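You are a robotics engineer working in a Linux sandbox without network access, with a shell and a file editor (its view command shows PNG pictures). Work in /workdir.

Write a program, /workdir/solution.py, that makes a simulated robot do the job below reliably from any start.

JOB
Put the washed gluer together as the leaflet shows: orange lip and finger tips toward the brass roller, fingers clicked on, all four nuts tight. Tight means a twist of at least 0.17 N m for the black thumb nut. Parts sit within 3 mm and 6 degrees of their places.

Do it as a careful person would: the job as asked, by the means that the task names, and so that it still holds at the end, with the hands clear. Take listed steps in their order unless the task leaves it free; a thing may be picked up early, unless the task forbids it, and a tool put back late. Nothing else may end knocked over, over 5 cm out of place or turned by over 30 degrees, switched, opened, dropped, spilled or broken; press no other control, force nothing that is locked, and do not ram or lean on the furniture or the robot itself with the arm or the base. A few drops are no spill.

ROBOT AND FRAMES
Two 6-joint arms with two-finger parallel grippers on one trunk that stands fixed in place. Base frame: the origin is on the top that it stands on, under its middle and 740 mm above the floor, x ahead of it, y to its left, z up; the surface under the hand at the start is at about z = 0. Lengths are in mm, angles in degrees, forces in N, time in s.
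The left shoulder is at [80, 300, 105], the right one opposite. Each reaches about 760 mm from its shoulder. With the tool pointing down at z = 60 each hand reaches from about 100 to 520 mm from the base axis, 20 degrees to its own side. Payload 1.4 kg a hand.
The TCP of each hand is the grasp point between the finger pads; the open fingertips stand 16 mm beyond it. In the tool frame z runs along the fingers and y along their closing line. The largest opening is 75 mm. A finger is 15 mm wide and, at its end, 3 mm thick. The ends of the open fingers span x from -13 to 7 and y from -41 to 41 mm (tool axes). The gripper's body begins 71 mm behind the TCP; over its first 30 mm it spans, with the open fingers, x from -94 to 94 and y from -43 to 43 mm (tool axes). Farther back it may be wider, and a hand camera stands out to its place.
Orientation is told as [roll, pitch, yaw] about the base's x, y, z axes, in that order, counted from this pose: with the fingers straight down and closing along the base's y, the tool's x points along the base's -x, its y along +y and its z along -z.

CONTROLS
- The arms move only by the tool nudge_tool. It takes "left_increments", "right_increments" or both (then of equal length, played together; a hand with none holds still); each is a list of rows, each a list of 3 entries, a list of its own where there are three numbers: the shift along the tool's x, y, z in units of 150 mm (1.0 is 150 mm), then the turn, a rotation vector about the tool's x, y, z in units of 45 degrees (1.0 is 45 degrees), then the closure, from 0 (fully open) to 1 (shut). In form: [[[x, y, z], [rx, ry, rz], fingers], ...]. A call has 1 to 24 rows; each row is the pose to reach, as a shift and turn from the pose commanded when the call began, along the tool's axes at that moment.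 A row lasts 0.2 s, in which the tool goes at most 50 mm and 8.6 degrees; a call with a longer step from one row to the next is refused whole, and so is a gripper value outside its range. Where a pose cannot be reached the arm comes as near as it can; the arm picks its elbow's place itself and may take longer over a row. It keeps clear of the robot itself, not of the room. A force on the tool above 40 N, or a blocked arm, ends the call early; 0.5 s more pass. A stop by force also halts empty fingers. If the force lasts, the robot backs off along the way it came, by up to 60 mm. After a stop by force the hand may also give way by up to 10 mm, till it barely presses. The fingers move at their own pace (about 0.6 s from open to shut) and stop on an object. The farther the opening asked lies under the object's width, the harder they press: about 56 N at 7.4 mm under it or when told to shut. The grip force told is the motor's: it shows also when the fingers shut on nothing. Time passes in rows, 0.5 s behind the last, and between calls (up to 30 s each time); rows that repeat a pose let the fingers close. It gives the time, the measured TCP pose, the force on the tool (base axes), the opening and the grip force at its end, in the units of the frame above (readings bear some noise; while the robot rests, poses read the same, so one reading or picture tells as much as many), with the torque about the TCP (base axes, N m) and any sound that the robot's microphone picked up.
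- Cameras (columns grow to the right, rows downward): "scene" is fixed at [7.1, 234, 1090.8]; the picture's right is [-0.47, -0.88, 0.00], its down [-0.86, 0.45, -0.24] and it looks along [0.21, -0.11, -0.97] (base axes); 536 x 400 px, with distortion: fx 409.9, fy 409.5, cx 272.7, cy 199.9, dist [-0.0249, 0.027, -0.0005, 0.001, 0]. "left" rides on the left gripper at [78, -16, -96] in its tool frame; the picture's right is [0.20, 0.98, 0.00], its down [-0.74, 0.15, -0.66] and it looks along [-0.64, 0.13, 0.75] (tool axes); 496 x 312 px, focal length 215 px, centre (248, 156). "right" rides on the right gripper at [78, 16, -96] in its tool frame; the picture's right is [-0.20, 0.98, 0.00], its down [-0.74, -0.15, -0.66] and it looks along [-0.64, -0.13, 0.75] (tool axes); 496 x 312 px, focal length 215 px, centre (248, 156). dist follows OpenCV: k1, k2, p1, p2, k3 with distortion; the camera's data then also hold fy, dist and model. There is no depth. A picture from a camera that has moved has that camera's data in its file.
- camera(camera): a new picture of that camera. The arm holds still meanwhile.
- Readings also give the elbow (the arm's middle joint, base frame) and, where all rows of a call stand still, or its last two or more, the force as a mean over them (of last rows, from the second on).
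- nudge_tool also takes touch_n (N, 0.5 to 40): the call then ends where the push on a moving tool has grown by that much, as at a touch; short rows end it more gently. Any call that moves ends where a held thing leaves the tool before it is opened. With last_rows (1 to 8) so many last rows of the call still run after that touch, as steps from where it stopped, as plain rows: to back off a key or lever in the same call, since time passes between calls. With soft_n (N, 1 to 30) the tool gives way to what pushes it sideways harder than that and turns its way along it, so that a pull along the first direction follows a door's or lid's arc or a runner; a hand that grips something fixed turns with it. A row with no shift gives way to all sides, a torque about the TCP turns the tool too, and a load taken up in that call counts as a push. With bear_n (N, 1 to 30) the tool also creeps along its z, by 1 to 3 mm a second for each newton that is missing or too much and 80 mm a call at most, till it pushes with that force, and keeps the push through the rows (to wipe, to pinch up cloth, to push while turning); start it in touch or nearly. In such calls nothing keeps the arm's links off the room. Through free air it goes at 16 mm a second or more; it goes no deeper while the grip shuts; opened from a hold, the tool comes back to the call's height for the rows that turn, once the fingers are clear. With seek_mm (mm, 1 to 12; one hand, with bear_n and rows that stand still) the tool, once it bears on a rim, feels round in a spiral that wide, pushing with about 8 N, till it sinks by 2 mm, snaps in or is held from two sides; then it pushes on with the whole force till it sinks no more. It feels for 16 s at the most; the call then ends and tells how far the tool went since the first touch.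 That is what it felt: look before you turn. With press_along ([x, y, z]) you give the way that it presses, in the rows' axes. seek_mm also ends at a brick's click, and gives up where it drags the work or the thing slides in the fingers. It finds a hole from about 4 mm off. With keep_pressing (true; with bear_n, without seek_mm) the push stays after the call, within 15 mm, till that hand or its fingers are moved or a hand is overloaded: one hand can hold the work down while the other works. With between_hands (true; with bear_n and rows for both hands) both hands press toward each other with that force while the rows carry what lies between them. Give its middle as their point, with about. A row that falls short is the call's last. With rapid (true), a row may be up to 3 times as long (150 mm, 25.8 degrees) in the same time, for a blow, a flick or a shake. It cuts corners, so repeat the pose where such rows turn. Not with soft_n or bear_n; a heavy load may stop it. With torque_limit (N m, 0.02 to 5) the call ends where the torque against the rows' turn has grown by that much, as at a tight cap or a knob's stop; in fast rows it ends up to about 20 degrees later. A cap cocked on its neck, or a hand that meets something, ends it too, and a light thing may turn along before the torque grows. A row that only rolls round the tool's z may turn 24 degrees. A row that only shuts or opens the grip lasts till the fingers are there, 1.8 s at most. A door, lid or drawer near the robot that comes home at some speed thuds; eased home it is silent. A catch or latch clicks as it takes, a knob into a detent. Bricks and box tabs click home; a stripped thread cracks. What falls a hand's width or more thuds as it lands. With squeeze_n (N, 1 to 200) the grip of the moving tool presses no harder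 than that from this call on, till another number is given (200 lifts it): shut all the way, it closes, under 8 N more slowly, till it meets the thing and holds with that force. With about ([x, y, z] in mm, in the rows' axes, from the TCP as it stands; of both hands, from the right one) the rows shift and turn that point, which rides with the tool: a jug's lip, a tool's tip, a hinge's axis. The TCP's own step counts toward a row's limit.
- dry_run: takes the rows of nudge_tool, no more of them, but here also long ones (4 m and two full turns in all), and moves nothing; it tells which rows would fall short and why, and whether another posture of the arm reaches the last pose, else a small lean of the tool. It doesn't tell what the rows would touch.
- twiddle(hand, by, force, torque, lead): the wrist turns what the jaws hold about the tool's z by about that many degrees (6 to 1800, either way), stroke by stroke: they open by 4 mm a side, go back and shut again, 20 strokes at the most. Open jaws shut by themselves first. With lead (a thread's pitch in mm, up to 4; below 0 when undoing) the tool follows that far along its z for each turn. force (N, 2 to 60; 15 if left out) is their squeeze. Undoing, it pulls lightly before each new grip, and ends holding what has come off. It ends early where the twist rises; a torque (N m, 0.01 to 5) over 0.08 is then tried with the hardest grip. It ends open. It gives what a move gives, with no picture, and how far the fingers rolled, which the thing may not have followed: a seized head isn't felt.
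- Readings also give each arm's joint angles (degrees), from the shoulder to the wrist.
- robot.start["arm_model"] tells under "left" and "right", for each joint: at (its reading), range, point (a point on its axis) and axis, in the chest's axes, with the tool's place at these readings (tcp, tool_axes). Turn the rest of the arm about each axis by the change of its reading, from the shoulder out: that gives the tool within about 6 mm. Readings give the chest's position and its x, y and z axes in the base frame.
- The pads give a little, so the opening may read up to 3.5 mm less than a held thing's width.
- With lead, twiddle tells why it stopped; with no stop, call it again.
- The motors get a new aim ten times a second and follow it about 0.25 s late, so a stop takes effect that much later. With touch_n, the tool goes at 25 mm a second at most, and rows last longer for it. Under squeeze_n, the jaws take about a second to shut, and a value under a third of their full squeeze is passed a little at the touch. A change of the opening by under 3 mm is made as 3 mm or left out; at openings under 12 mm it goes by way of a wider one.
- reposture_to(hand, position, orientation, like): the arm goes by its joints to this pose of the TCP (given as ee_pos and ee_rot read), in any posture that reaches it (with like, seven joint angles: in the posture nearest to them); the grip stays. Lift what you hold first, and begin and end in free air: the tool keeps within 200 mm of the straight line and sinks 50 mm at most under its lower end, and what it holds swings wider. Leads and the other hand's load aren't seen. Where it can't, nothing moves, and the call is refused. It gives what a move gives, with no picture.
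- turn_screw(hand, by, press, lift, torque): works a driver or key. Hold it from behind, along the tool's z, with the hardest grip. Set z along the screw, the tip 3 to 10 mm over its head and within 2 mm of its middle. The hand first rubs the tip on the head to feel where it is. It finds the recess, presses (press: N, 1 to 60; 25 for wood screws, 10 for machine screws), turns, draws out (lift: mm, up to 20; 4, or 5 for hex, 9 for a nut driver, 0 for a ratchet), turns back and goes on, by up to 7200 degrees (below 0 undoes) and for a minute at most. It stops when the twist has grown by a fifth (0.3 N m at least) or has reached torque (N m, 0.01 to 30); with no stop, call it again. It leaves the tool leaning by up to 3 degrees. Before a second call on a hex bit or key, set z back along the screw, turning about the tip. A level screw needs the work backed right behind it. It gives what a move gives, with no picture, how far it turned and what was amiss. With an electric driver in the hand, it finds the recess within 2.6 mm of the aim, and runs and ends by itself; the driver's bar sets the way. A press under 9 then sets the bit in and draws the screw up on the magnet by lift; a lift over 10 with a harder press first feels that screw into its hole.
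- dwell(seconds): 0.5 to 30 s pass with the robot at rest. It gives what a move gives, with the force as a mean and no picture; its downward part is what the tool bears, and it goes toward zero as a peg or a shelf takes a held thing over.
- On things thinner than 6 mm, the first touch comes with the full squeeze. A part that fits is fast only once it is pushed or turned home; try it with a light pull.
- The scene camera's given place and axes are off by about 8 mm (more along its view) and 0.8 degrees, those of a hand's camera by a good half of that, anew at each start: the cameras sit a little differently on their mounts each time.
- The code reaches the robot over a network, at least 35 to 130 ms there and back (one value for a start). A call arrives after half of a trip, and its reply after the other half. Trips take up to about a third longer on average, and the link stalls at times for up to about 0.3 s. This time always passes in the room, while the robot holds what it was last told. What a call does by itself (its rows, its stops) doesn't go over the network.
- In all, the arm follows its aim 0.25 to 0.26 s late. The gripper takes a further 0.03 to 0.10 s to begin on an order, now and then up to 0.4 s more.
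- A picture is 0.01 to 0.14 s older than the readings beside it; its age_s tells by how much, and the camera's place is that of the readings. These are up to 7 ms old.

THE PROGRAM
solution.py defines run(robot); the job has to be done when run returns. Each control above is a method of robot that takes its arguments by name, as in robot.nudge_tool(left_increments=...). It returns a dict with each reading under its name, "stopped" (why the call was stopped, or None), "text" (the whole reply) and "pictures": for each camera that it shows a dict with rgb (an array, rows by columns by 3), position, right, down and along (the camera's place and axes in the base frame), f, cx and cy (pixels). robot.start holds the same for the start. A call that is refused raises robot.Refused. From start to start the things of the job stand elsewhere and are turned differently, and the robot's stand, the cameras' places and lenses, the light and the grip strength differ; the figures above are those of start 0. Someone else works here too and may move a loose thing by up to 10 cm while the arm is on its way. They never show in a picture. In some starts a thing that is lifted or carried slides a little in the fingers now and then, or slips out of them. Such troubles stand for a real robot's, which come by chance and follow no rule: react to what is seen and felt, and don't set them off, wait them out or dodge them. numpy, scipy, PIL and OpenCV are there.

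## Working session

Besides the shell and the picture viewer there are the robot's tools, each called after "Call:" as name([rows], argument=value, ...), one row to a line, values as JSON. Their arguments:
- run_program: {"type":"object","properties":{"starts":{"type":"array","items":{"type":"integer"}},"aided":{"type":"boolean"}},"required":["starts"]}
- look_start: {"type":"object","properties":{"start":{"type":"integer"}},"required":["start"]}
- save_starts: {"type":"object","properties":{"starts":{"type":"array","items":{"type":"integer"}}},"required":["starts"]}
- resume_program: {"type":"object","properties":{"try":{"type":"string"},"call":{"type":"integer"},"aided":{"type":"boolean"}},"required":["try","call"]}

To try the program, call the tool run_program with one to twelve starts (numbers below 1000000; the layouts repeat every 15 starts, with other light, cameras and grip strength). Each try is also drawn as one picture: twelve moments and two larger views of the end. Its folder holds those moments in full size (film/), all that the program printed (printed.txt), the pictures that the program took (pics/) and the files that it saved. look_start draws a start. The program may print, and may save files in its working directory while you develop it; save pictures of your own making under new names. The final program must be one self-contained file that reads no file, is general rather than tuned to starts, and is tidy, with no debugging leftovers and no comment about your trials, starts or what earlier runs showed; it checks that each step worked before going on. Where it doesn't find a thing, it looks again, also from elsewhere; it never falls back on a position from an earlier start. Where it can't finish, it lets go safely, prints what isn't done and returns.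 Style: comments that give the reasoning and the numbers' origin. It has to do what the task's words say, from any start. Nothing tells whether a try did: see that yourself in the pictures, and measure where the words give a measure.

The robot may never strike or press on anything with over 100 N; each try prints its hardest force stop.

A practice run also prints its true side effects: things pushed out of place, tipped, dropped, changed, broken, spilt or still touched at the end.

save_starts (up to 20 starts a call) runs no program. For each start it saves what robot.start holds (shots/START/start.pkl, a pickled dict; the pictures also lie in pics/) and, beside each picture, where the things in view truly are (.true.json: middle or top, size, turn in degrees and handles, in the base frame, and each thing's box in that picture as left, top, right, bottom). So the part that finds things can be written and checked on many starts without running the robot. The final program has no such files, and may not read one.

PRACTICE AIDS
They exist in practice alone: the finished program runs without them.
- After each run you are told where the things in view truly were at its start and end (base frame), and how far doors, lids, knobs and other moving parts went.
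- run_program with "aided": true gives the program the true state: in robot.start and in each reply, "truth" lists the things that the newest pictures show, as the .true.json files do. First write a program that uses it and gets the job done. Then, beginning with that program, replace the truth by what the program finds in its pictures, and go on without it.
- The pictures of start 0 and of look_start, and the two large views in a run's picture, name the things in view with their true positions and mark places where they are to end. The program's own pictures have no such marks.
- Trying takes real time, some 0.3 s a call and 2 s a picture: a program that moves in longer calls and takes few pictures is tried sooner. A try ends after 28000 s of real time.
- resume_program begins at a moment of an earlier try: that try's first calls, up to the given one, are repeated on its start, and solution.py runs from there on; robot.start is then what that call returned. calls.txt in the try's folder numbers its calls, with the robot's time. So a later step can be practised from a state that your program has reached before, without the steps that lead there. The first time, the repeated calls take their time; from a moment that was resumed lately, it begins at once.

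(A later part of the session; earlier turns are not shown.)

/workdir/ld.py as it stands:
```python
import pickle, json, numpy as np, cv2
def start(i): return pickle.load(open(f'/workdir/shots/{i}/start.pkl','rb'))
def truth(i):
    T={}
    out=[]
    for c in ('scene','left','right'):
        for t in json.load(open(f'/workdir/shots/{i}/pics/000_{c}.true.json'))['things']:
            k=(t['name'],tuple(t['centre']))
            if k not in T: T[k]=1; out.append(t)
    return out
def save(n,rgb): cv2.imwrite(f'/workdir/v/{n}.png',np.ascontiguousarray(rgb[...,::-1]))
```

View /workdir/v/m0.png

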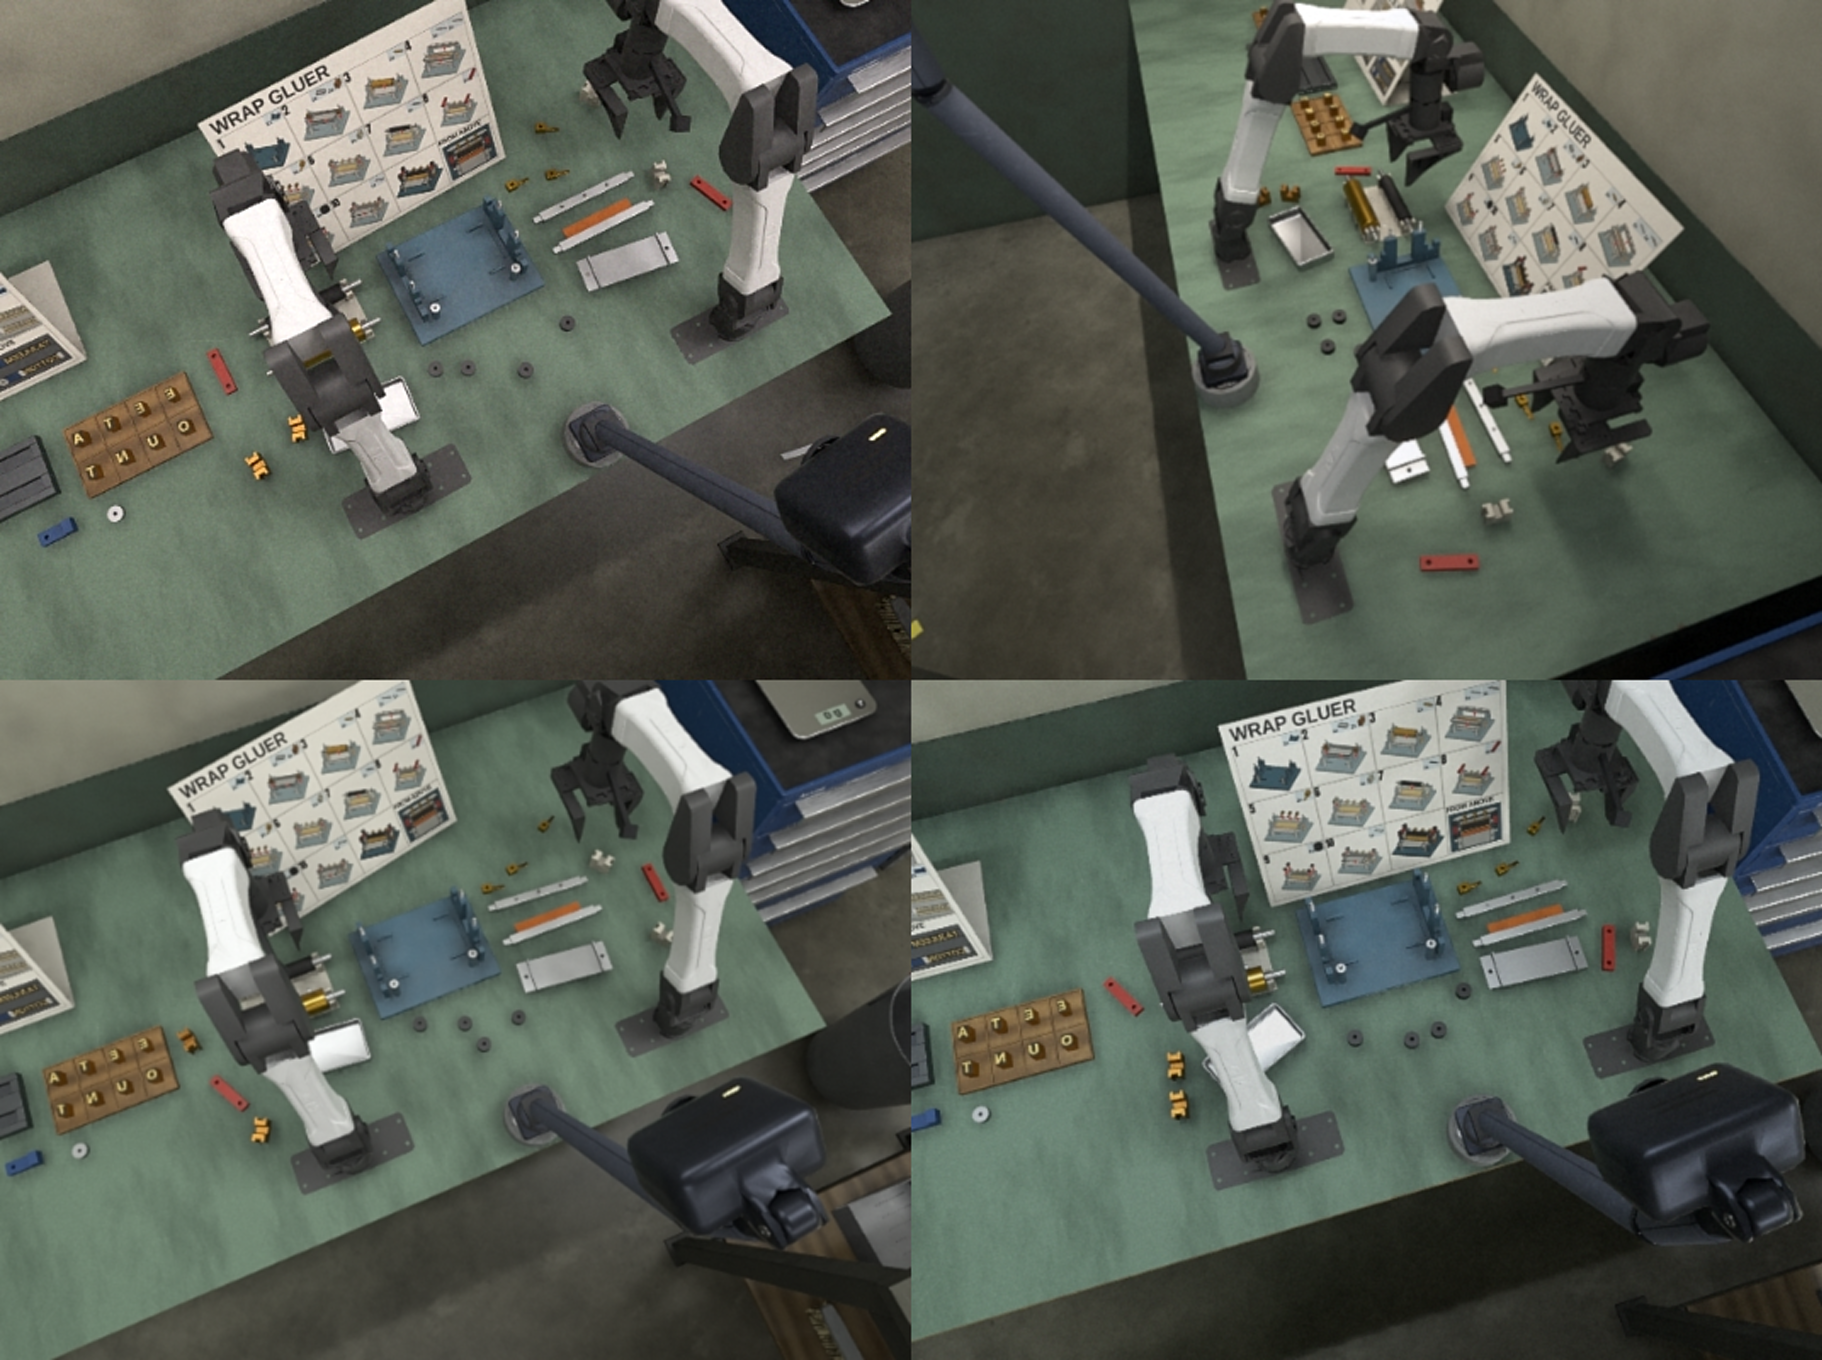

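View /workdir/v/m4.png

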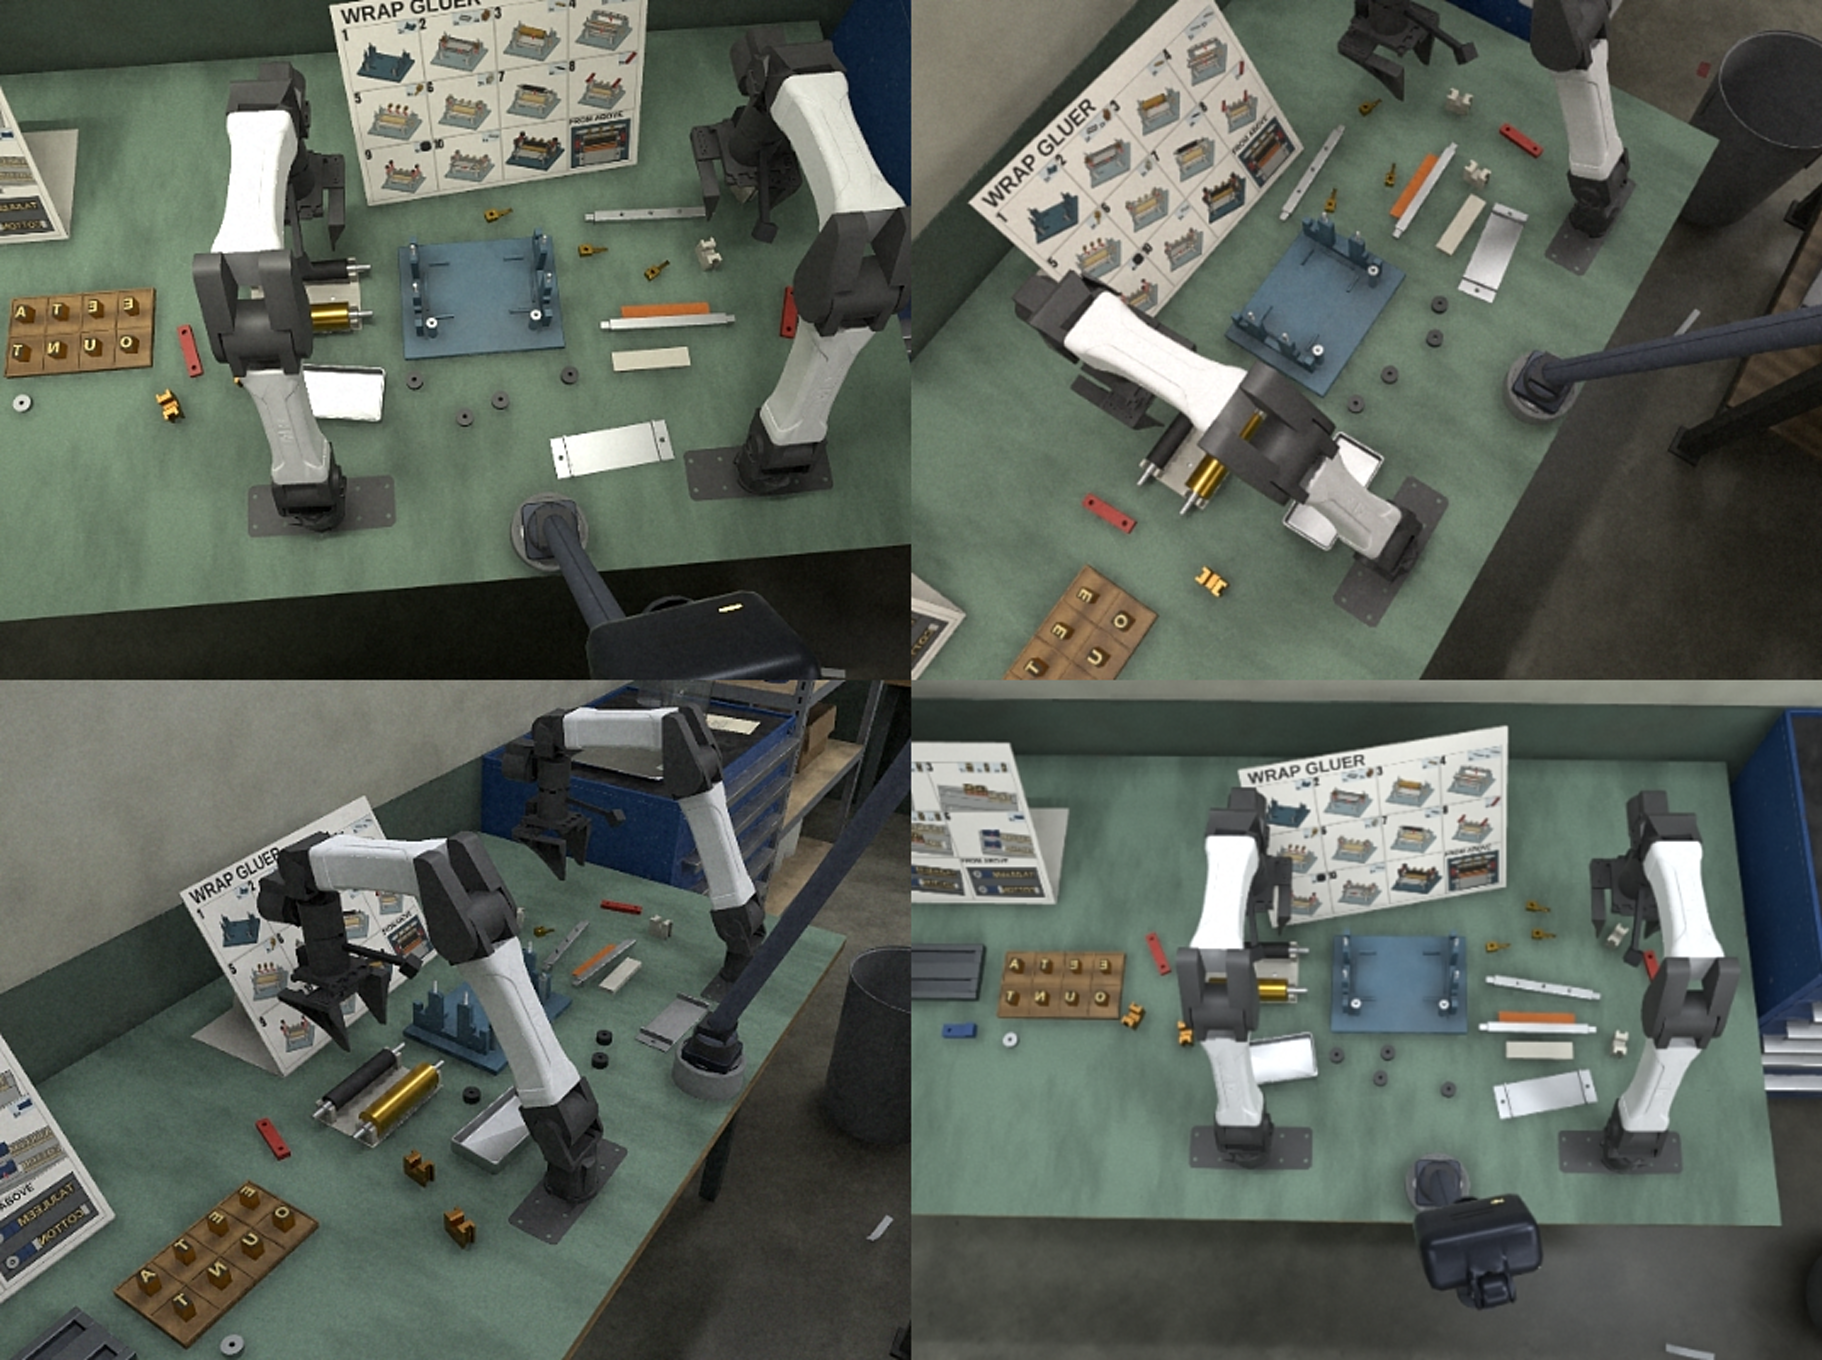

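View /workdir/v/m8.png

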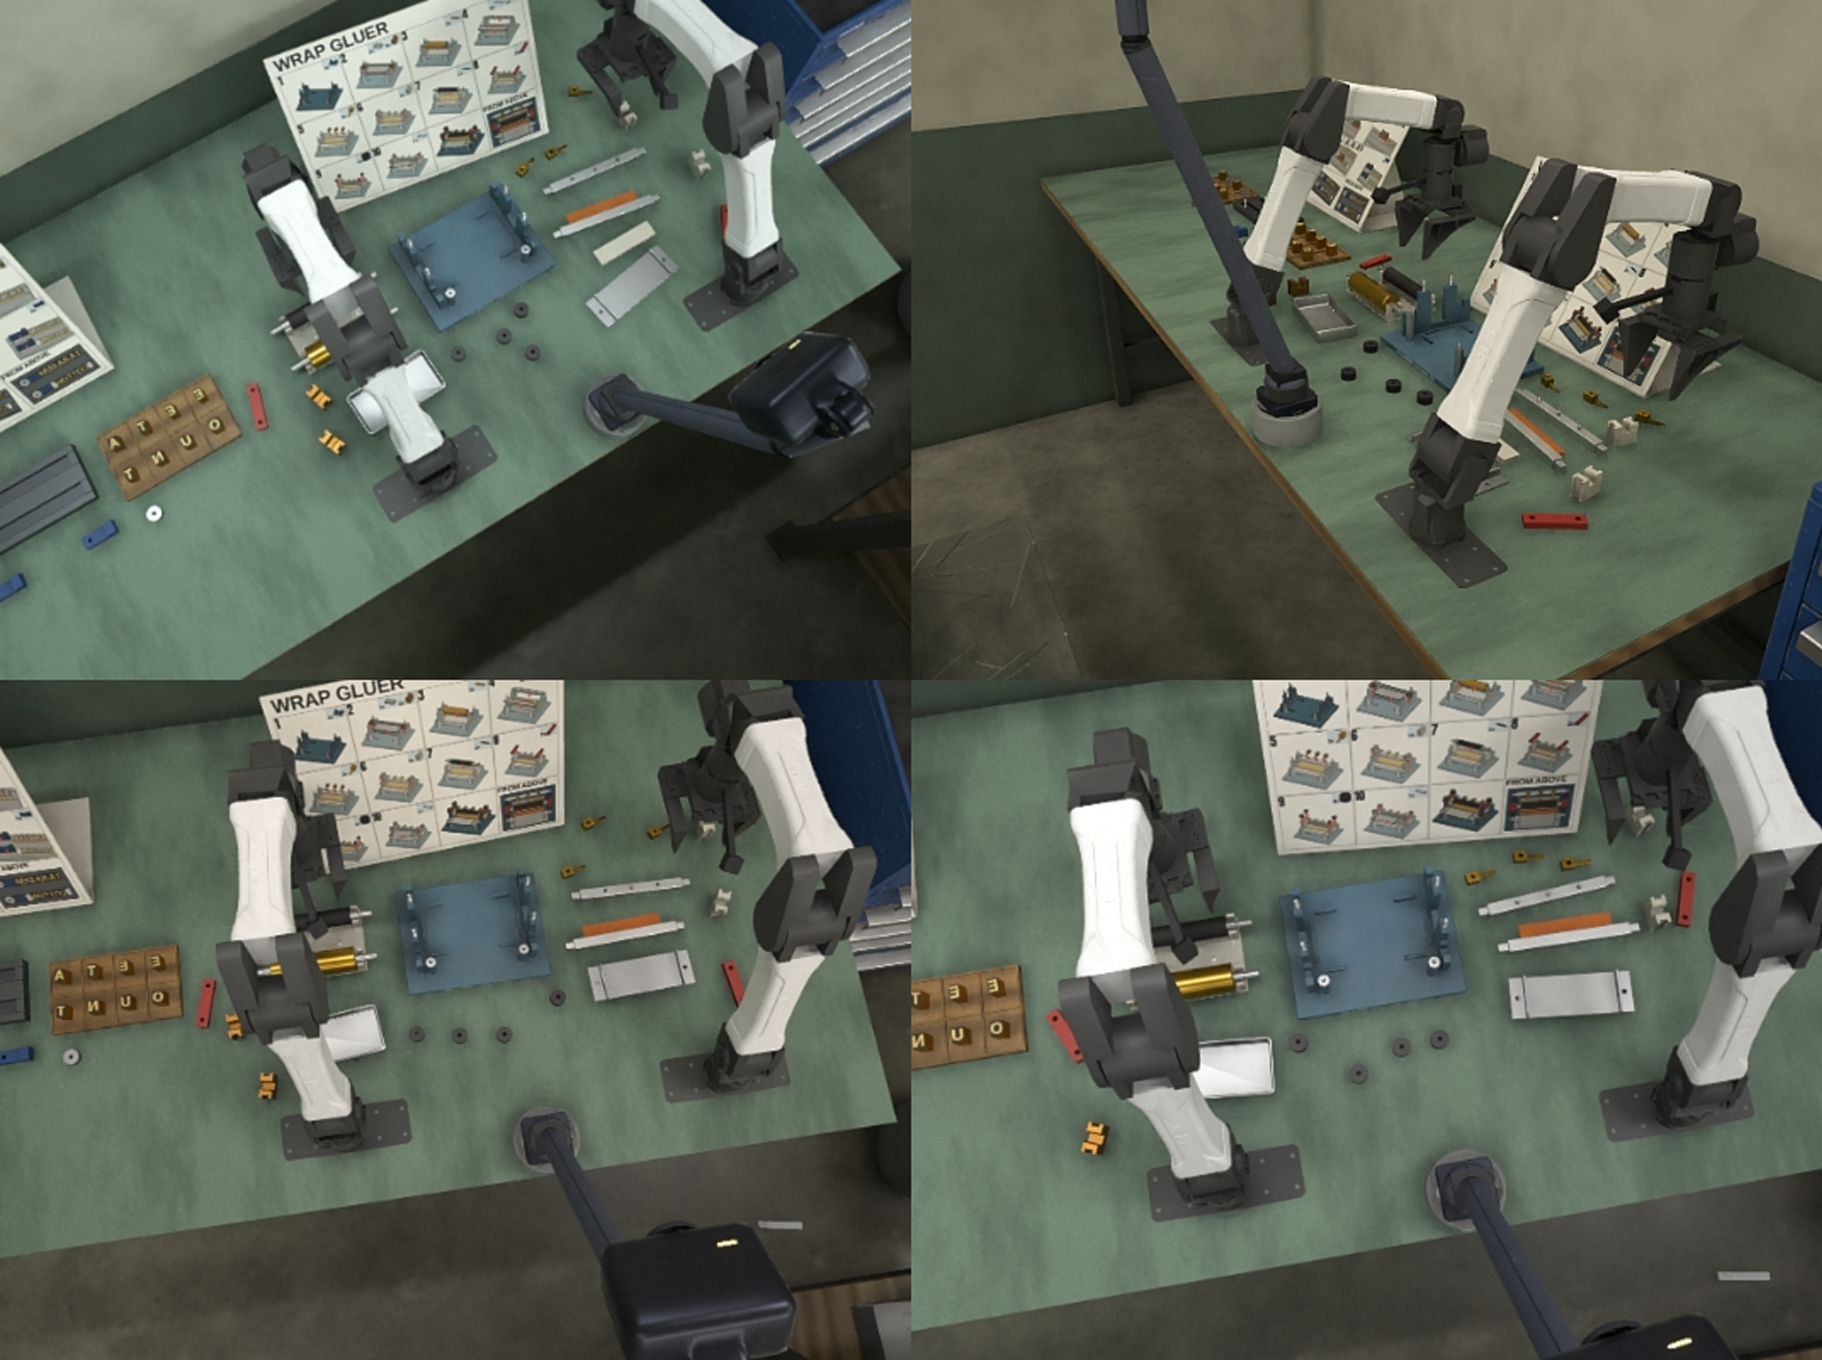

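```bash
cd /workdir; cat > solution.py <<'E'
import numpy as np, os, sys, time, pickle
from scipy.spatial.transform import Rotation as Rot
R0=np.diag([-1.,1,-1])
def rpy(r): return Rot.from_euler('xyz',r,degrees=True).as_matrix()@R0
def run(robot):
    print(os.getcwd(), os.listdir('.'), os.path.exists('/workdir/ld.py'), os.cpu_count())
    print([m for m in dir(robot) if not m.startswith('_')])
    print(robot.start.get('truth'))
    r=robot.dry_run(right_increments=[[[0,0,-0.5],[0,0,0],0]]); print(r)
    r=robot.dry_run(right_increments=[[[-4,0,0],[0,0,0],0]]); print(r)
    t=time.time()
    r=robot.nudge_tool(right_increments=[[[0,0,-0.2*k],[0,0,0],0] for k in (1,2,3)]); print(time.time()-t, r['text'], r.keys(), r['pictures'].keys())
    t=time.time()
    r=robot.camera(camera='right'); print(time.time()-t,r['text'], r.keys(), r['pictures'].keys(), r.get('truth'))
    r=robot.dwell(seconds=1); print(r['text'])
    r=robot.nudge_tool(right_increments=[[[0,0,0.2*k],[0,0,0],0] for k in (1,2,3)]); print(r['text'])
E
```

```text
(no output)
```

Call:
run_program(starts=[4], aided=true)

```text
start 4: the program ran to its end; ended at 4 s after 6 calls; force stops 0; side effects: none; picture: runs/003_start4/film.png
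truly, at the start (base frame, mm): nylon bearing middle [379.0, -282.0, 16.0], turned -79.0 degrees; red cheek cap middle [294.0, 482.0, 5.0], turned -75.0 degrees; bronze bearing middle [211.0, 504.0, 15.0], turned -67.0 degrees; nylon bearing middle [485.0, -356.0, 16.0], turned -68.0 degrees; red cheek cap middle [283.0, -390.0, 5.0], turned -108.0 degrees; steel glue pan middle [213.0, 280.0, 12.0], turned -98.0 degrees; brass glue roller middle [324.0, 315.0, 25.0], turned -90.0 degrees; black rubber roller middle [396.0, 315.0, 25.0], turned -90.0 degrees; orange wiper bar middle [291.0, -208.0, 8.0], turned -91.0 degrees; peg bar middle [453.0, -208.0, 11.0], turned -92.0 degrees; steel feed plate middle [106.0, -103.0, 7.0], turned -85.0 degrees; black thumb nut middle [166.0, 96.0, 7.0], turned -105.0 degrees; black thumb nut middle [224.0, 163.0, 7.0], turned -93.0 degrees; black thumb nut middle [186.0, 45.0, 7.0], turned -118.0 degrees; black thumb nut middle [214.0, -57.0, 7.0], turned -74.0 degrees; brass stripper finger middle [476.0, 19.0, 7.0], turned 17.0 degrees
truly, at the end (base frame, mm): nylon bearing middle [379.0, -282.0, 16.0], turned -79.0 degrees; red cheek cap middle [294.0, 482.0, 5.0], turned -75.0 degrees; bronze bearing middle [211.0, 504.0, 15.0], turned -67.0 degrees; nylon bearing middle [485.0, -356.0, 16.0], turned -68.0 degrees; red cheek cap middle [283.0, -390.0, 5.0], turned -108.0 degrees; steel glue pan middle [213.0, 280.0, 12.0], turned -98.0 degrees; brass glue roller middle [324.0, 315.0, 25.0], turned -90.0 degrees; black rubber roller middle [396.0, 315.0, 25.0], turned -90.0 degrees; orange wiper bar middle [291.0, -208.0, 8.0], turned -91.0 degrees; peg bar middle [453.0, -208.0, 11.0], turned -92.0 degrees; steel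 feed plate middle [106.0, -103.0, 7.0], turned -85.0 degrees; black thumb nut middle [166.0, 96.0, 7.0], turned -105.0 degrees; black thumb nut middle [224.0, 163.0, 7.0], turned -93.0 degrees; black thumb nut middle [186.0, 45.0, 7.0], turned -118.0 degrees; black thumb nut middle [214.0, -57.0, 7.0], turned -74.0 degrees; brass stripper finger middle [476.0, 19.0, 7.0], turned 17.0 degrees
, 37.0, 16.0], 'yaw': -91.0, 'tilt': 0, 'foot_top_z': [0.0, 16.0]}, {'name': 'peg bar', 'centre': [453.0, -208.0, 11.0], 'size': [196.0, 16.0, 22.0], 'yaw': -92.0, 'tilt': 0, 'foot_top_z': [0.0, 23.0]}, {'name': 'steel feed plate', 'centre': [106.0, -103.0, 7.0], 'size': [164.0, 56.0, 14.0], 'yaw': -85.0, 'tilt': 0, 'foot_top_z': [0.0, 14.0]}, {'name': 'black thumb nut', 'centre': [166.0, 96.0, 7.0], 'size': [25.0, 24.0, 13.0], 'yaw': -105.0, 'tilt': 0, 'foot_top_z': [0.0, 13.0]}, {'name': 'black thumb nut', 'centre': [224.0, 163.0, 7.0], 'size': [25.0, 24.0, 13.0], 'yaw': -93.0, 'tilt': 0, 'foot_top_z': [0.0, 13.0]}, {'name': 'black thumb nut', 'centre': [186.0, 45.0, 7.0], 'size': [25.0, 24.0, 13.0], 'yaw': -118.0, 'tilt': 0, 'foot_top_z': [0.0, 13.0]}, {'name': 'black thumb nut', 'centre': [214.0, -57.0, 7.0], 'size': [25.0, 24.0, 13.0], 'yaw': -74.0, 'tilt': 0, 'foot_top_z': [0.0, 13.0]}, {'name': 'brass stripper finger', 'centre': [476.0, 19.0, 7.0], 'size': [14.0, 43.0, 14.0], 'yaw': 17.0, 'tilt': 0, 'foot_top_z': [0.0, 14.0]}]
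clock: 2.8
left_ee_pos: [398.2, 296.9, 112.0]
left_ee_rot: [-0.2, 0.9, 0.1]
left_wrist_force: [-0.7, -0.6, 0.4]
left_mean force: [0.27, 0.19, -0.02]
left_torque: [-0.01, -0.01, -0.01]
left_opening: 75.0
left_finger_force: 0.2
left_joint angles: [0.4, 25.5, 0.0, 76.4, 79.0, 89.8, 0.4]
left_elbow: [194.1, 299.0, 343.0]
right_ee_pos: [397.8, -296.5, 145.9]
right_ee_rot: [0.4, 1.3, -0.1]
right_wrist_force: [-1.5, 0.7, -0.3]
right_mean force: [-1.69, 0.07, -0.63]
right_torque: [0.0, -0.02, 0.0]
right_opening: 75.0
right_finger_force: 0.1
right_joint angles: [0.3, 26.8, 0.0, 66.8, 87.8, 89.6, 0.5]
right_elbow: [199.1, -299.1, 341.0]
chest position: [-0.0, 0.2, 105.1]
chest axes: [[1.0, 0.0, 0.0], [0.0, 1.0, 0.0], [0.0, 0.0, 1.0]]
clock: 4.0
left_ee_pos: [398.2, 296.9, 112.0]
left_ee_rot: [-0.2, 0.9, 0.1]
left_wrist_force: [-0.5, -0.1, 0.0]
left_torque: [0.02, 0.01, 0.01]
left_opening: 75.0
left_finger_force: 0.1
left_joint angles: [0.4, 25.5, 0.0, 76.4, 79.0, 89.8, 0.4]
left_elbow: [194.1, 299.0, 343.0]
right_ee_pos: [396.0, -296.0, 54.9]
right_ee_rot: [0.4, 1.3, 0.0]
right_wrist_force: [0.4, -0.6, 1.8]
right_torque: [0.0, 0.07, 0.0]
right_opening: 75.0
right_finger_force: 0.0
right_joint angles: [0.4, 26.5, 0.0, 88.1, 66.8, 89.6, 0.4]
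right_elbow: [198.0, -299.1, 341.1]
right joints allow a turn about the tool's z of: [120.0, -120.0]
chest position: [-0.0, 0.2, 105.1]
chest axes: [[1.0, 0.0, 0.0], [0.0, 1.0, 0.0], [0.0, 0.0, 1.0]]
```

```bash
cd /workdir; ls -R runs/003_start4; cut -c1-400 runs/003_start4/printed.txt | head -70; cat runs/003_start4/calls.txt
```

```text
runs/003_start4:
calls.txt
film
film.png
pics
printed.txt
solution.py

runs/003_start4/film:
00_0s.png
01_0s.png
02_0s.png
03_0s.png
04_0s.png
05_0s.png
06_4s.png
07_4s.png
08_4s.png
09_4s.png
10_4s.png
11_4s.png

runs/003_start4/pics:
000_left.json
000_left.png
000_right.json
000_right.png
000_scene.json
000_scene.png
004_right.json
004_right.png
/workdir/runs/003_start4 ['.link', 'solution.py', 'printed.txt', 'pics'] True 2
['Refused', 'start']
[{'name': 'nylon bearing', 'centre': [379.0, -282.0, 16.0], 'size': [19.0, 38.0, 32.0], 'yaw': -79.0, 'tilt': 0, 'foot_top_z': [0.0, 32.0]}, {'name': 'red cheek cap', 'centre': [294.0, 482.0, 5.0], 'size': [18.0, 78.0, 10.0], 'yaw': -75.0, 'tilt': 0, 'foot_top_z': [0.0, 10.0]}, {'name': 'bronze bearing', 'centre': [211.0, 504.0, 15.0], 'size': [19.0, 38.0, 30.0], 'yaw': -67.0, 'tilt': 0, 'foot_top
{'stopped': None, 'text': 'right hand would fall short: row 1 (row 1: joint 4 at its end (1 is at the shoulder); short by 51.0 mm and 0.0 degrees; no clear posture reaches the last pose from here; it does with the tool turned by [11.0, -11.0, 0.0] degrees about the base axes)', 'right hand would fall short': 'row 1 (row 1: joint 4 at its end (1 is at the shoulder); short by 51.0 mm and 0.0 degrees
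{'stopped': None, 'text': 'right hand would fall short: row 1 (row 1: joint 4 at its end (1 is at the shoulder); short by 558.0 mm and 0.0 degrees; no clear posture reaches the last pose from here)', 'right hand would fall short': 'row 1 (row 1: joint 4 at its end (1 is at the shoulder); short by 558.0 mm and 0.0 degrees; no clear posture reaches the last pose from here)', 'truth': [{'name': 'nylo
0.4888319969177246 clock: 1.0
left_ee_pos: [398.2, 296.9, 112.0]
left_ee_rot: [-0.2, 0.8, 0.1]
left_wrist_force: [0.4, 0.6, 0.4]
left_torque: [0.0, 0.0, -0.04]
left_opening: 75.0
left_finger_force: 0.0
left_joint angles: [0.4, 25.5, 0.0, 76.4, 79.0, 89.8, 0.4]
left_elbow: [194.1, 299.0, 343.0]
right_ee_pos: [397.3, -296.3, 146.1]
right_ee_rot: [0.4, 1.4, -0.1]
right_wrist_force: [-2.5, 0.0, -2.8]
right_torque: [-0.02, -0.09, 0.02]
right_opening: 75.0
right_finger_force: 0.0
right_joint angles: [0.4, 26.8, 0.0, 66.8, 87.9, 89.6, 0.5]
right_elbow: [199.1, -299.1, 341.0]
right hand out of reach, approached as far as the arm can: row 1 (row 1: joint 4 at its end (1 is at the shoulder); short by 5.0 mm and 0.0 degrees)
right joints allow a turn about the tool's z of: [120.0, -120.0]
chest position: [-0.0, 0.2, 105.1]
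chest axes: [[1.0, 0.0, 0.0], [0.0, 1.0, 0.0], [0.0, 0.0, 1.0]] dict_keys(['stopped', 'text', 'clock', 'left_ee_pos', 'left_ee_rot', 'left_wrist_force', 'left_torque', 'left_opening', 'left_finger_force', 'left_joint angles', 'left_elbow', 'right_ee_pos', 'right_ee_rot', 'right_wrist_force', 'right_torque', 'right_opening', 'right_finger_force', 'right_joint angles', 'right_elbow', 'right hand out
0.31633806228637695 taken dict_keys(['stopped', 'text', 'taken', 'truth', 'pictures']) dict_keys(['right']) [{'name': 'nylon bearing', 'centre': [379.0, -282.0, 16.0], 'size': [19.0, 38.0, 32.0], 'yaw': -79.0, 'tilt': 0, 'foot_top_z': [0.0, 32.0]}, {'name': 'red cheek cap', 'centre': [294.0, 482.0, 5.0], 'size': [18.0, 78.0, 10.0], 'yaw': -75.0, 'tilt': 0, 'foot_top_z': [0.0, 10.0]}, {'name': 'bro
clock: 2.8
left_ee_pos: [398.2, 296.9, 112.0]
left_ee_rot: [-0.2, 0.9, 0.1]
left_wrist_force: [-0.7, -0.6, 0.4]
left_mean force: [0.27, 0.19, -0.02]
left_torque: [-0.01, -0.01, -0.01]
left_opening: 75.0
left_finger_force: 0.2
left_joint angles: [0.4, 25.5, 0.0, 76.4, 79.0, 89.8, 0.4]
left_elbow: [194.1, 299.0, 343.0]
right_ee_pos: [397.8, -296.5, 145.9]
right_ee_rot: [0.4, 1.3, -0.1]
right_wrist_force: [-1.5, 0.7, -0.3]
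right_mean force: [-1.69, 0.07, -0.63]
right_torque: [0.0, -0.02, 0.0]
right_opening: 75.0
right_finger_force: 0.1
right_joint angles: [0.3, 26.8, 0.0, 66.8, 87.8, 89.6, 0.5]
right_elbow: [199.1, -299.1, 341.0]
chest position: [-0.0, 0.2, 105.1]
chest axes: [[1.0, 0.0, 0.0], [0.0, 1.0, 0.0], [0.0, 0.0, 1.0]]
clock: 4.0
left_ee_pos: [398.2, 296.9, 112.0]
left_ee_rot: [-0.2, 0.9, 0.1]
left_wrist_force: [-0.5, -0.1, 0.0]
left_torque: [0.02, 0.01, 0.01]
left_opening: 75.0
left_finger_force: 0.1
left_joint angles: [0.4, 25.5, 0.0, 76.4, 79.0, 89.8, 0.4]
left_elbow: [194.1, 299.0, 343.0]
right_ee_pos: [396.0, -296.0, 54.9]
right_ee_rot: [0.4, 1.3, 0.0]
right_wrist_force: [0.4, -0.6, 1.8]
right_torque: [0.0, 0.07, 0.0]
right_opening: 75.0
right_finger_force: 0.0
right_joint angles: [0.4, 26.5, 0.0, 88.1, 66.8, 89.6, 0.4]
right_elbow: [198.0, -299.1, 341.1]
right joints allow a turn about the tool's z of: [120.0, -120.0]
chest position: [-0.0, 0.2, 105.1]
chest axes: [[1.0, 0.0, 0.0], [0.0, 1.0, 0.0], [0.0, 0.0, 1.0]]
1 0.1 s dry_run
2 0.2 s dry_run
3 1.0 s nudge_tool
4 1.1 s camera
5 2.8 s dwell
6 4.0 s nudge_tool
```

```bash
cd /workdir; cat > kin.py <<'E'
import numpy as np
from scipy.spatial.transform import Rotation as Rot
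R0=np.diag([-1.,1,-1])
def rpy(r): return Rot.from_euler('xyz',r,degrees=True).as_matrix()@R0
def to_rpy(R): return Rot.from_matrix(R@R0).as_euler('xyz',degrees=True)
def rv(v): return Rot.from_rotvec(v).as_matrix()
def lg(R): return Rot.from_matrix(R).as_rotvec()
def Rz(d): return rv([0,0,np.radians(d)])
def Ry(d): return rv([0,np.radians(d),0])
def Rx(d): return rv([np.radians(d),0,0])
def TT(R,p):
    T=np.eye(4); T[:3,:3]=R; T[:3,3]=p; return T
inv=np.linalg.inv
IDX=[0,1,3,4,5,6]
class Kin:
    def __init__(s,m,chest=(0,0,105)):
        s.at=np.array(m['at'])[IDX]; s.rng=np.array(m['range'])[IDX]
        s.pt=np.array(m['point'])[IDX]+chest; s.ax=np.array(m['axis'])[IDX]; s.ax/=np.linalg.norm(s.ax,axis=1)[:,None]
        s.T0=TT(Rot.from_matrix(np.array(m['tool_axes']).T).as_matrix(),np.array(m['tcp'])+chest)
    def fk(s,q,jac=False):
        T=np.eye(4); A=[];P=[]
        for i in range(6):
            A.append(T[:3,:3]@s.ax[i]); P.append(T[:3,:3]@s.pt[i]+T[:3,3])
            R=rv(s.ax[i]*np.radians(q[i]-s.at[i])); T=T@TT(R,s.pt[i]-R@s.pt[i])
        T=T@s.T0
        if not jac: return T
        A=np.array(A);P=np.array(P)
        return T,np.vstack([np.cross(A,T[:3,3]-P).T,A.T]),P
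    def ik(s,T,q):
        q=np.array(q,float)
        for _ in range(40):
            F,J,_P=s.fk(q,True)
            e=np.r_[T[:3,3]-F[:3,3],200*lg(T[:3,:3]@F[:3,:3].T)]
            if np.abs(e).max()<1e-3: return q
            J=J*np.r_[1,1,1,200,200,200][:,None]
            d=np.degrees(np.linalg.solve(J.T@J+4*np.eye(6),J.T@e))
            q+=d*min(1,20/np.abs(d).max())
        return None
    def margin(s,q): return -99 if q is None else np.minimum(q-s.rng[:,0],s.rng[:,1]-q).min()
E
python3 -c "
from ld import *; from kin import *
d=start(4); K=Kin(d['arm_model']['right'])
for pitch in (0,-10,-20,-30):
  print('pitch',pitch)
  for r in (60,100,150,200,250,300,350,400,450,500,550):
    zs=[z for z in range(0,400,10) if K.margin(K.ik(TT(rpy([0,pitch,0]),[60+r,-300,z]),K.at))>0]
    print(r,(min(zs),max(zs)) if zs else None,end='; ')
  print()
def bp(p,uv,z=0):
    v=p['along']+p['right']*(uv[0]-p['cx'])/p['f']+p['down']*(uv[1]-p['cy'])/p['f']
    return p['position']+v*(z-p['position'][2])/v[2]
p=d['pictures']['scene']
for uv in [(368,205),(635,175),(400,242),(405,358),(565,347),(553,232)]: print(bp(p,np.array(uv)/1.7))
for i in range(15):
    s=start(i); print(s['left_ee_pos'],s['left_ee_rot'],s['right_ee_pos'],s['right_ee_rot'])
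"
```

```text
pitch 0
60 (0, 120); 100 (0, 140); 150 (0, 160); 200 (0, 170); 250 (0, 170); 300 (0, 160); 350 (0, 140); 400 (0, 110); 450 (0, 50); 500 None; 550 None; 
pitch -10
60 (0, 130); 100 (0, 160); 150 (0, 190); 200 (0, 210); 250 (0, 210); 300 (0, 210); 350 (0, 190); 400 (0, 170); 450 (0, 120); 500 (0, 40); 550 None; 
pitch -20
60 (0, 140); 100 (0, 190); 150 (0, 220); 200 (0, 240); 250 (0, 250); 300 (0, 250); 350 (0, 250); 400 (0, 220); 450 (0, 190); 500 (0, 130); 550 (0, 20); 
pitch -30
60 (10, 170); 100 (0, 220); 150 (0, 260); 200 (0, 290); 250 (0, 300); 300 (0, 300); 350 (0, 300); 400 (0, 280); 450 (0, 250); 500 (0, 200); 550 (0, 130); 
[507.20616766 216.1351814    0.        ]
[ 522.20829821 -200.48896345    0.        ]
[440.63252448 171.16763915   0.        ]
[257.24999139 175.72491334   0.        ]
[253.2330202  -55.81633965   0.        ]
[436.57394217 -61.243299     0.        ]
[395.2, 296.3, 110.3] [-0.4, 1.5, 0.1] [400.4, -295.9, 116.3] [0.4, 1.3, 0.1]
[396.8, 296.2, 119.6] [-0.3, 1.4, 0.0] [397.8, -296.3, 125.8] [0.4, 1.8, -0.1]
[397.1, 296.5, 112.3] [-0.3, 1.1, 0.0] [399.2, -296.4, 119.0] [0.4, 1.6, 0.0]
[398.2, 296.6, 108.8] [-0.3, 0.8, 0.1] [400.6, -296.2, 116.6] [0.5, 1.3, 0.0]
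[398.2, 297.1, 112.0] [-0.2, 0.9, 0.1] [398.2, -296.4, 119.0] [0.4, 1.8, -0.1]
[398.5, 296.0, 112.5] [-0.4, 0.8, 0.0] [398.4, -296.4, 118.9] [0.3, 1.7, -0.1]
[400.0, 296.4, 101.8] [-0.3, 0.5, 0.0] [399.5, -296.3, 118.5] [0.3, 1.5, -0.1]
[397.3, 296.7, 114.6] [-0.3, 1.0, 0.1] [395.9, -296.6, 121.9] [0.3, 2.3, 0.0]
[398.8, 296.7, 105.6] [-0.3, 0.8, 0.1] [399.7, -296.6, 116.3] [0.3, 1.4, -0.1]
[398.1, 296.5, 112.1] [-0.3, 0.9, 0.1] [398.5, -296.6, 119.1] [0.3, 1.7, -0.2]
[397.5, 296.6, 112.3] [-0.4, 1.1, 0.0] [398.6, -296.3, 119.0] [0.4, 1.6, -0.1]
[392.4, 296.2, 113.8] [-0.5, 2.3, 0.0] [398.9, -296.1, 118.9] [0.3, 1.7, 0.1]
[398.9, 296.1, 113.5] [-0.4, 0.8, 0.0] [396.9, -297.0, 120.9] [0.1, 2.1, -0.1]
[396.9, 296.3, 110.4] [-0.4, 1.2, 0.0] [398.2, -296.1, 116.8] [0.2, 1.8, -0.1]
[397.8, 295.9, 112.0] [-0.4, 1.0, 0.0] [398.4, -297.1, 119.0] [0.2, 1.8, -0.1]
```

```bash
cd /workdir; cat > ex.py <<'E'
# exploration helpers
import numpy as np, pickle, time
from kin import *
class Arm:
    def __init__(s,robot,side,log):
        s.rb=robot; s.side=side; s.K=Kin(robot.start['arm_model'][side]) if 'arm_model' in robot.start else None; s.log=log
        s.read(robot.start); s.cmd=TT(rpy([0,0,0]),[400,300 if side=='left' else -300,s.T[2,3]+6]); s.grip=0.
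    def read(s,r):
        h=s.side; s.r=r
        s.T=TT(rpy(r[h+'_ee_rot']),r[h+'_ee_pos']); s.q=np.array(r[h+'_joint angles'])[IDX]; s.F=np.array(r[h+'_wrist_force'])
    def path(s,Ts,grips=None,**kw):
        for k in range(0,len(Ts),24):
            rows=[]
            for i,T in enumerate(Ts[k:k+24]):
                D=inv(s.cmd)@T
                rows.append([list(D[:3,3]/150),list(np.degrees(lg(D[:3,:3]))/45),s.grip if grips is None else grips[k+i]])
            r=s.rb.nudge_tool(**{s.side+'_increments':rows},**kw); s.cmd=T.copy(); s.read(r)
            for l in r['text'].split('\n'):
                if 'reach' in l or 'stop' in l or 'sound' in l: print('   !',l)
            if r['stopped']: print('stopped',r['stopped']); return r
        return r
    def go(s,T,step=35,turn=7,**kw):
        d=np.linalg.norm(T[:3,3]-s.cmd[:3,3]); w=lg(T[:3,:3]@s.cmd[:3,:3].T)
        n=max(1,int(np.ceil(max(d/step,np.degrees(np.linalg.norm(w))/turn))))
        Ts=[TT(rv(w*k/n)@s.cmd[:3,:3],s.cmd[:3,3]+(T[:3,3]-s.cmd[:3,3])*k/n) for k in range(1,n+1)]
        m=min(s.K.margin(s.K.ik(t,s.q)) for t in Ts)
        if m<0: print('margin',m,T[:3,3],to_rpy(T[:3,:3])); return None
        return s.path(Ts+[T],**kw)
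    def snap(s,tag=''):
        r=s.rb.dwell(seconds=0.5); s.read(r)
        c=s.rb.camera(camera=s.side); p=c['pictures'][s.side]
        s.log.append(dict(tag=tag,side=s.side,T=s.T,q=s.q,cmd=s.cmd,pic=p,opening=r[s.side+'_opening'],truth=c.get('truth')))
        return p
def pose(p,yaw=0,pitch=0,roll=0): return TT(Rz(yaw)@Ry(pitch)@Rx(roll)@R0,p)
E
cat > solution.py <<'E'
import sys; sys.path.insert(0,'/workdir')
from ex import *
def run(robot):
    log=[]
    L=Arm(robot,'left',log); R=Arm(robot,'right',log)
    L.go(pose([370,250,200],0,-20))
    for p,yaw,pit in [([400,150,220],0,-40),([420,100,260],0,-50),([420,0,260],-10,-50),([440,100,150],0,-40),([440,0,150],-10,-40)]:
        L.go(pose(p,yaw,pit)); L.snap(); print(L.T[:3,3],to_rpy(L.T[:3,:3]))
    for p,yaw,pit in [([380,60,170],-30,-15),([330,60,150],-30,0),([330,60,150],0,0),([330,100,150],-90,0),([300,160,150],-60,0)]:
        L.go(pose(p,yaw,pit)); L.snap(); print(L.T[:3,3],to_rpy(L.T[:3,:3]))
    pickle.dump(log,open('log.pkl','wb'))
E
```

```text
(no output)
```

Call:
run_program(starts=[4])

```text
start 4: the program ran to its end; ended at 28 s after 29 calls; force stops 0; side effects: none; picture: runs/004_start4/film.png
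truly, at the start (base frame, mm): nylon bearing middle [379.0, -282.0, 16.0], turned -79.0 degrees; red cheek cap middle [294.0, 482.0, 5.0], turned -75.0 degrees; bronze bearing middle [211.0, 504.0, 15.0], turned -67.0 degrees; nylon bearing middle [485.0, -356.0, 16.0], turned -68.0 degrees; red cheek cap middle [283.0, -390.0, 5.0], turned -108.0 degrees; steel glue pan middle [213.0, 280.0, 12.0], turned -98.0 degrees; brass glue roller middle [324.0, 315.0, 25.0], turned -90.0 degrees; black rubber roller middle [396.0, 315.0, 25.0], turned -90.0 degrees; orange wiper bar middle [291.0, -208.0, 8.0], turned -91.0 degrees; peg bar middle [453.0, -208.0, 11.0], turned -92.0 degrees; steel feed plate middle [106.0, -103.0, 7.0], turned -85.0 degrees; black thumb nut middle [166.0, 96.0, 7.0], turned -105.0 degrees; black thumb nut middle [224.0, 163.0, 7.0], turned -93.0 degrees; black thumb nut middle [186.0, 45.0, 7.0], turned -118.0 degrees; black thumb nut middle [214.0, -57.0, 7.0], turned -74.0 degrees; brass stripper finger middle [476.0, 19.0, 7.0], turned 17.0 degrees
truly, at the end (base frame, mm): bronze bearing middle [253.0, 399.0, 15.0], turned -99.0 degrees; nylon bearing middle [379.0, -282.0, 16.0], turned -79.0 degrees; red cheek cap middle [294.0, 482.0, 5.0], turned -75.0 degrees; bronze bearing middle [211.0, 504.0, 15.0], turned -67.0 degrees; nylon bearing middle [485.0, -356.0, 16.0], turned -68.0 degrees; red cheek cap middle [283.0, -390.0, 5.0], turned -108.0 degrees; steel glue pan middle [213.0, 280.0, 12.0], turned -98.0 degrees; brass glue roller middle [324.0, 315.0, 25.0], turned -90.0 degrees; black rubber roller middle [396.0, 315.0, 25.0], turned -90.0 degrees; orange wiper bar middle [291.0, -208.0, 8.0], turned -91.0 degrees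; peg bar middle [453.0, -208.0, 11.0], turned -92.0 degrees; steel feed plate middle [106.0, -103.0, 7.0], turned -85.0 degrees; black thumb nut middle [166.0, 96.0, 7.0], turned -105.0 degrees; black thumb nut middle [224.0, 163.0, 7.0], turned -93.0 degrees; black thumb nut middle [186.0, 45.0, 7.0], turned -118.0 degrees; black thumb nut middle [214.0, -57.0, 7.0], turned -74.0 degrees
[398.4 148.1 214. ] [ -0.3 -38.8   0.2]
[419.   98.7 253.6] [ -0.2 -48.9  -0.1]
[ 4.221e+02 -4.000e-01  2.560e+02] [ -1.  -49.4  -8.9]
[439.2  95.9 143.8] [ 2.00000000e-01 -3.89000000e+01  3.72721252e-17]
[439.5  -4.2 147.9] [ -0.7 -39.5  -9.3]
[378.6  57.3 166.2] [ -0.4 -14.5 -29.7]
margin -2.305599985207479 [330.  60. 150.] [  0.   0. -30.]
[378.6  57.3 166.2] [ -0.4 -14.5 -29.7]
margin -0.8273194161697859 [330.  60. 150.] [0. 0. 0.]
[378.7  57.3 166.3] [ -0.4 -14.5 -29.6]
[329.8  96.4 144.3] [ -0.8  -0.3 -89.7]
[298.2 155.7 145.8] [ -1.    0.7 -60.3]
```

```bash
cd /workdir; cat >> ld.py <<'E'
def log(run):
    import glob
    return pickle.load(open(glob.glob(f'/workdir/runs/{run:03d}_*/log.pkl')[0],'rb'))
def up(im,k,rot=True):
    im=cv2.resize(im,None,fx=k,fy=k,interpolation=cv2.INTER_CUBIC)
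    return np.ascontiguousarray(im[::-1,::-1]) if rot else im
def grid(ims,n):
    ims=list(ims); h=max(i.shape[0] for i in ims); w=max(i.shape[1] for i in ims)
    ims=[np.pad(i,((0,h-i.shape[0]),(0,w-i.shape[1]),(0,0))) for i in ims]
    while len(ims)%n: ims.append(ims[0]*0)
    return np.vstack([np.hstack(ims[k:k+n]) for k in range(0,len(ims),n)])
E
python3 -c "
from ld import *
L=log(4); save('a',grid([up(L[i]['pic']['rgb'],1.5) for i in (0,1,2,3,4,5,8,9)],2))"
```

```text
(no output)
```

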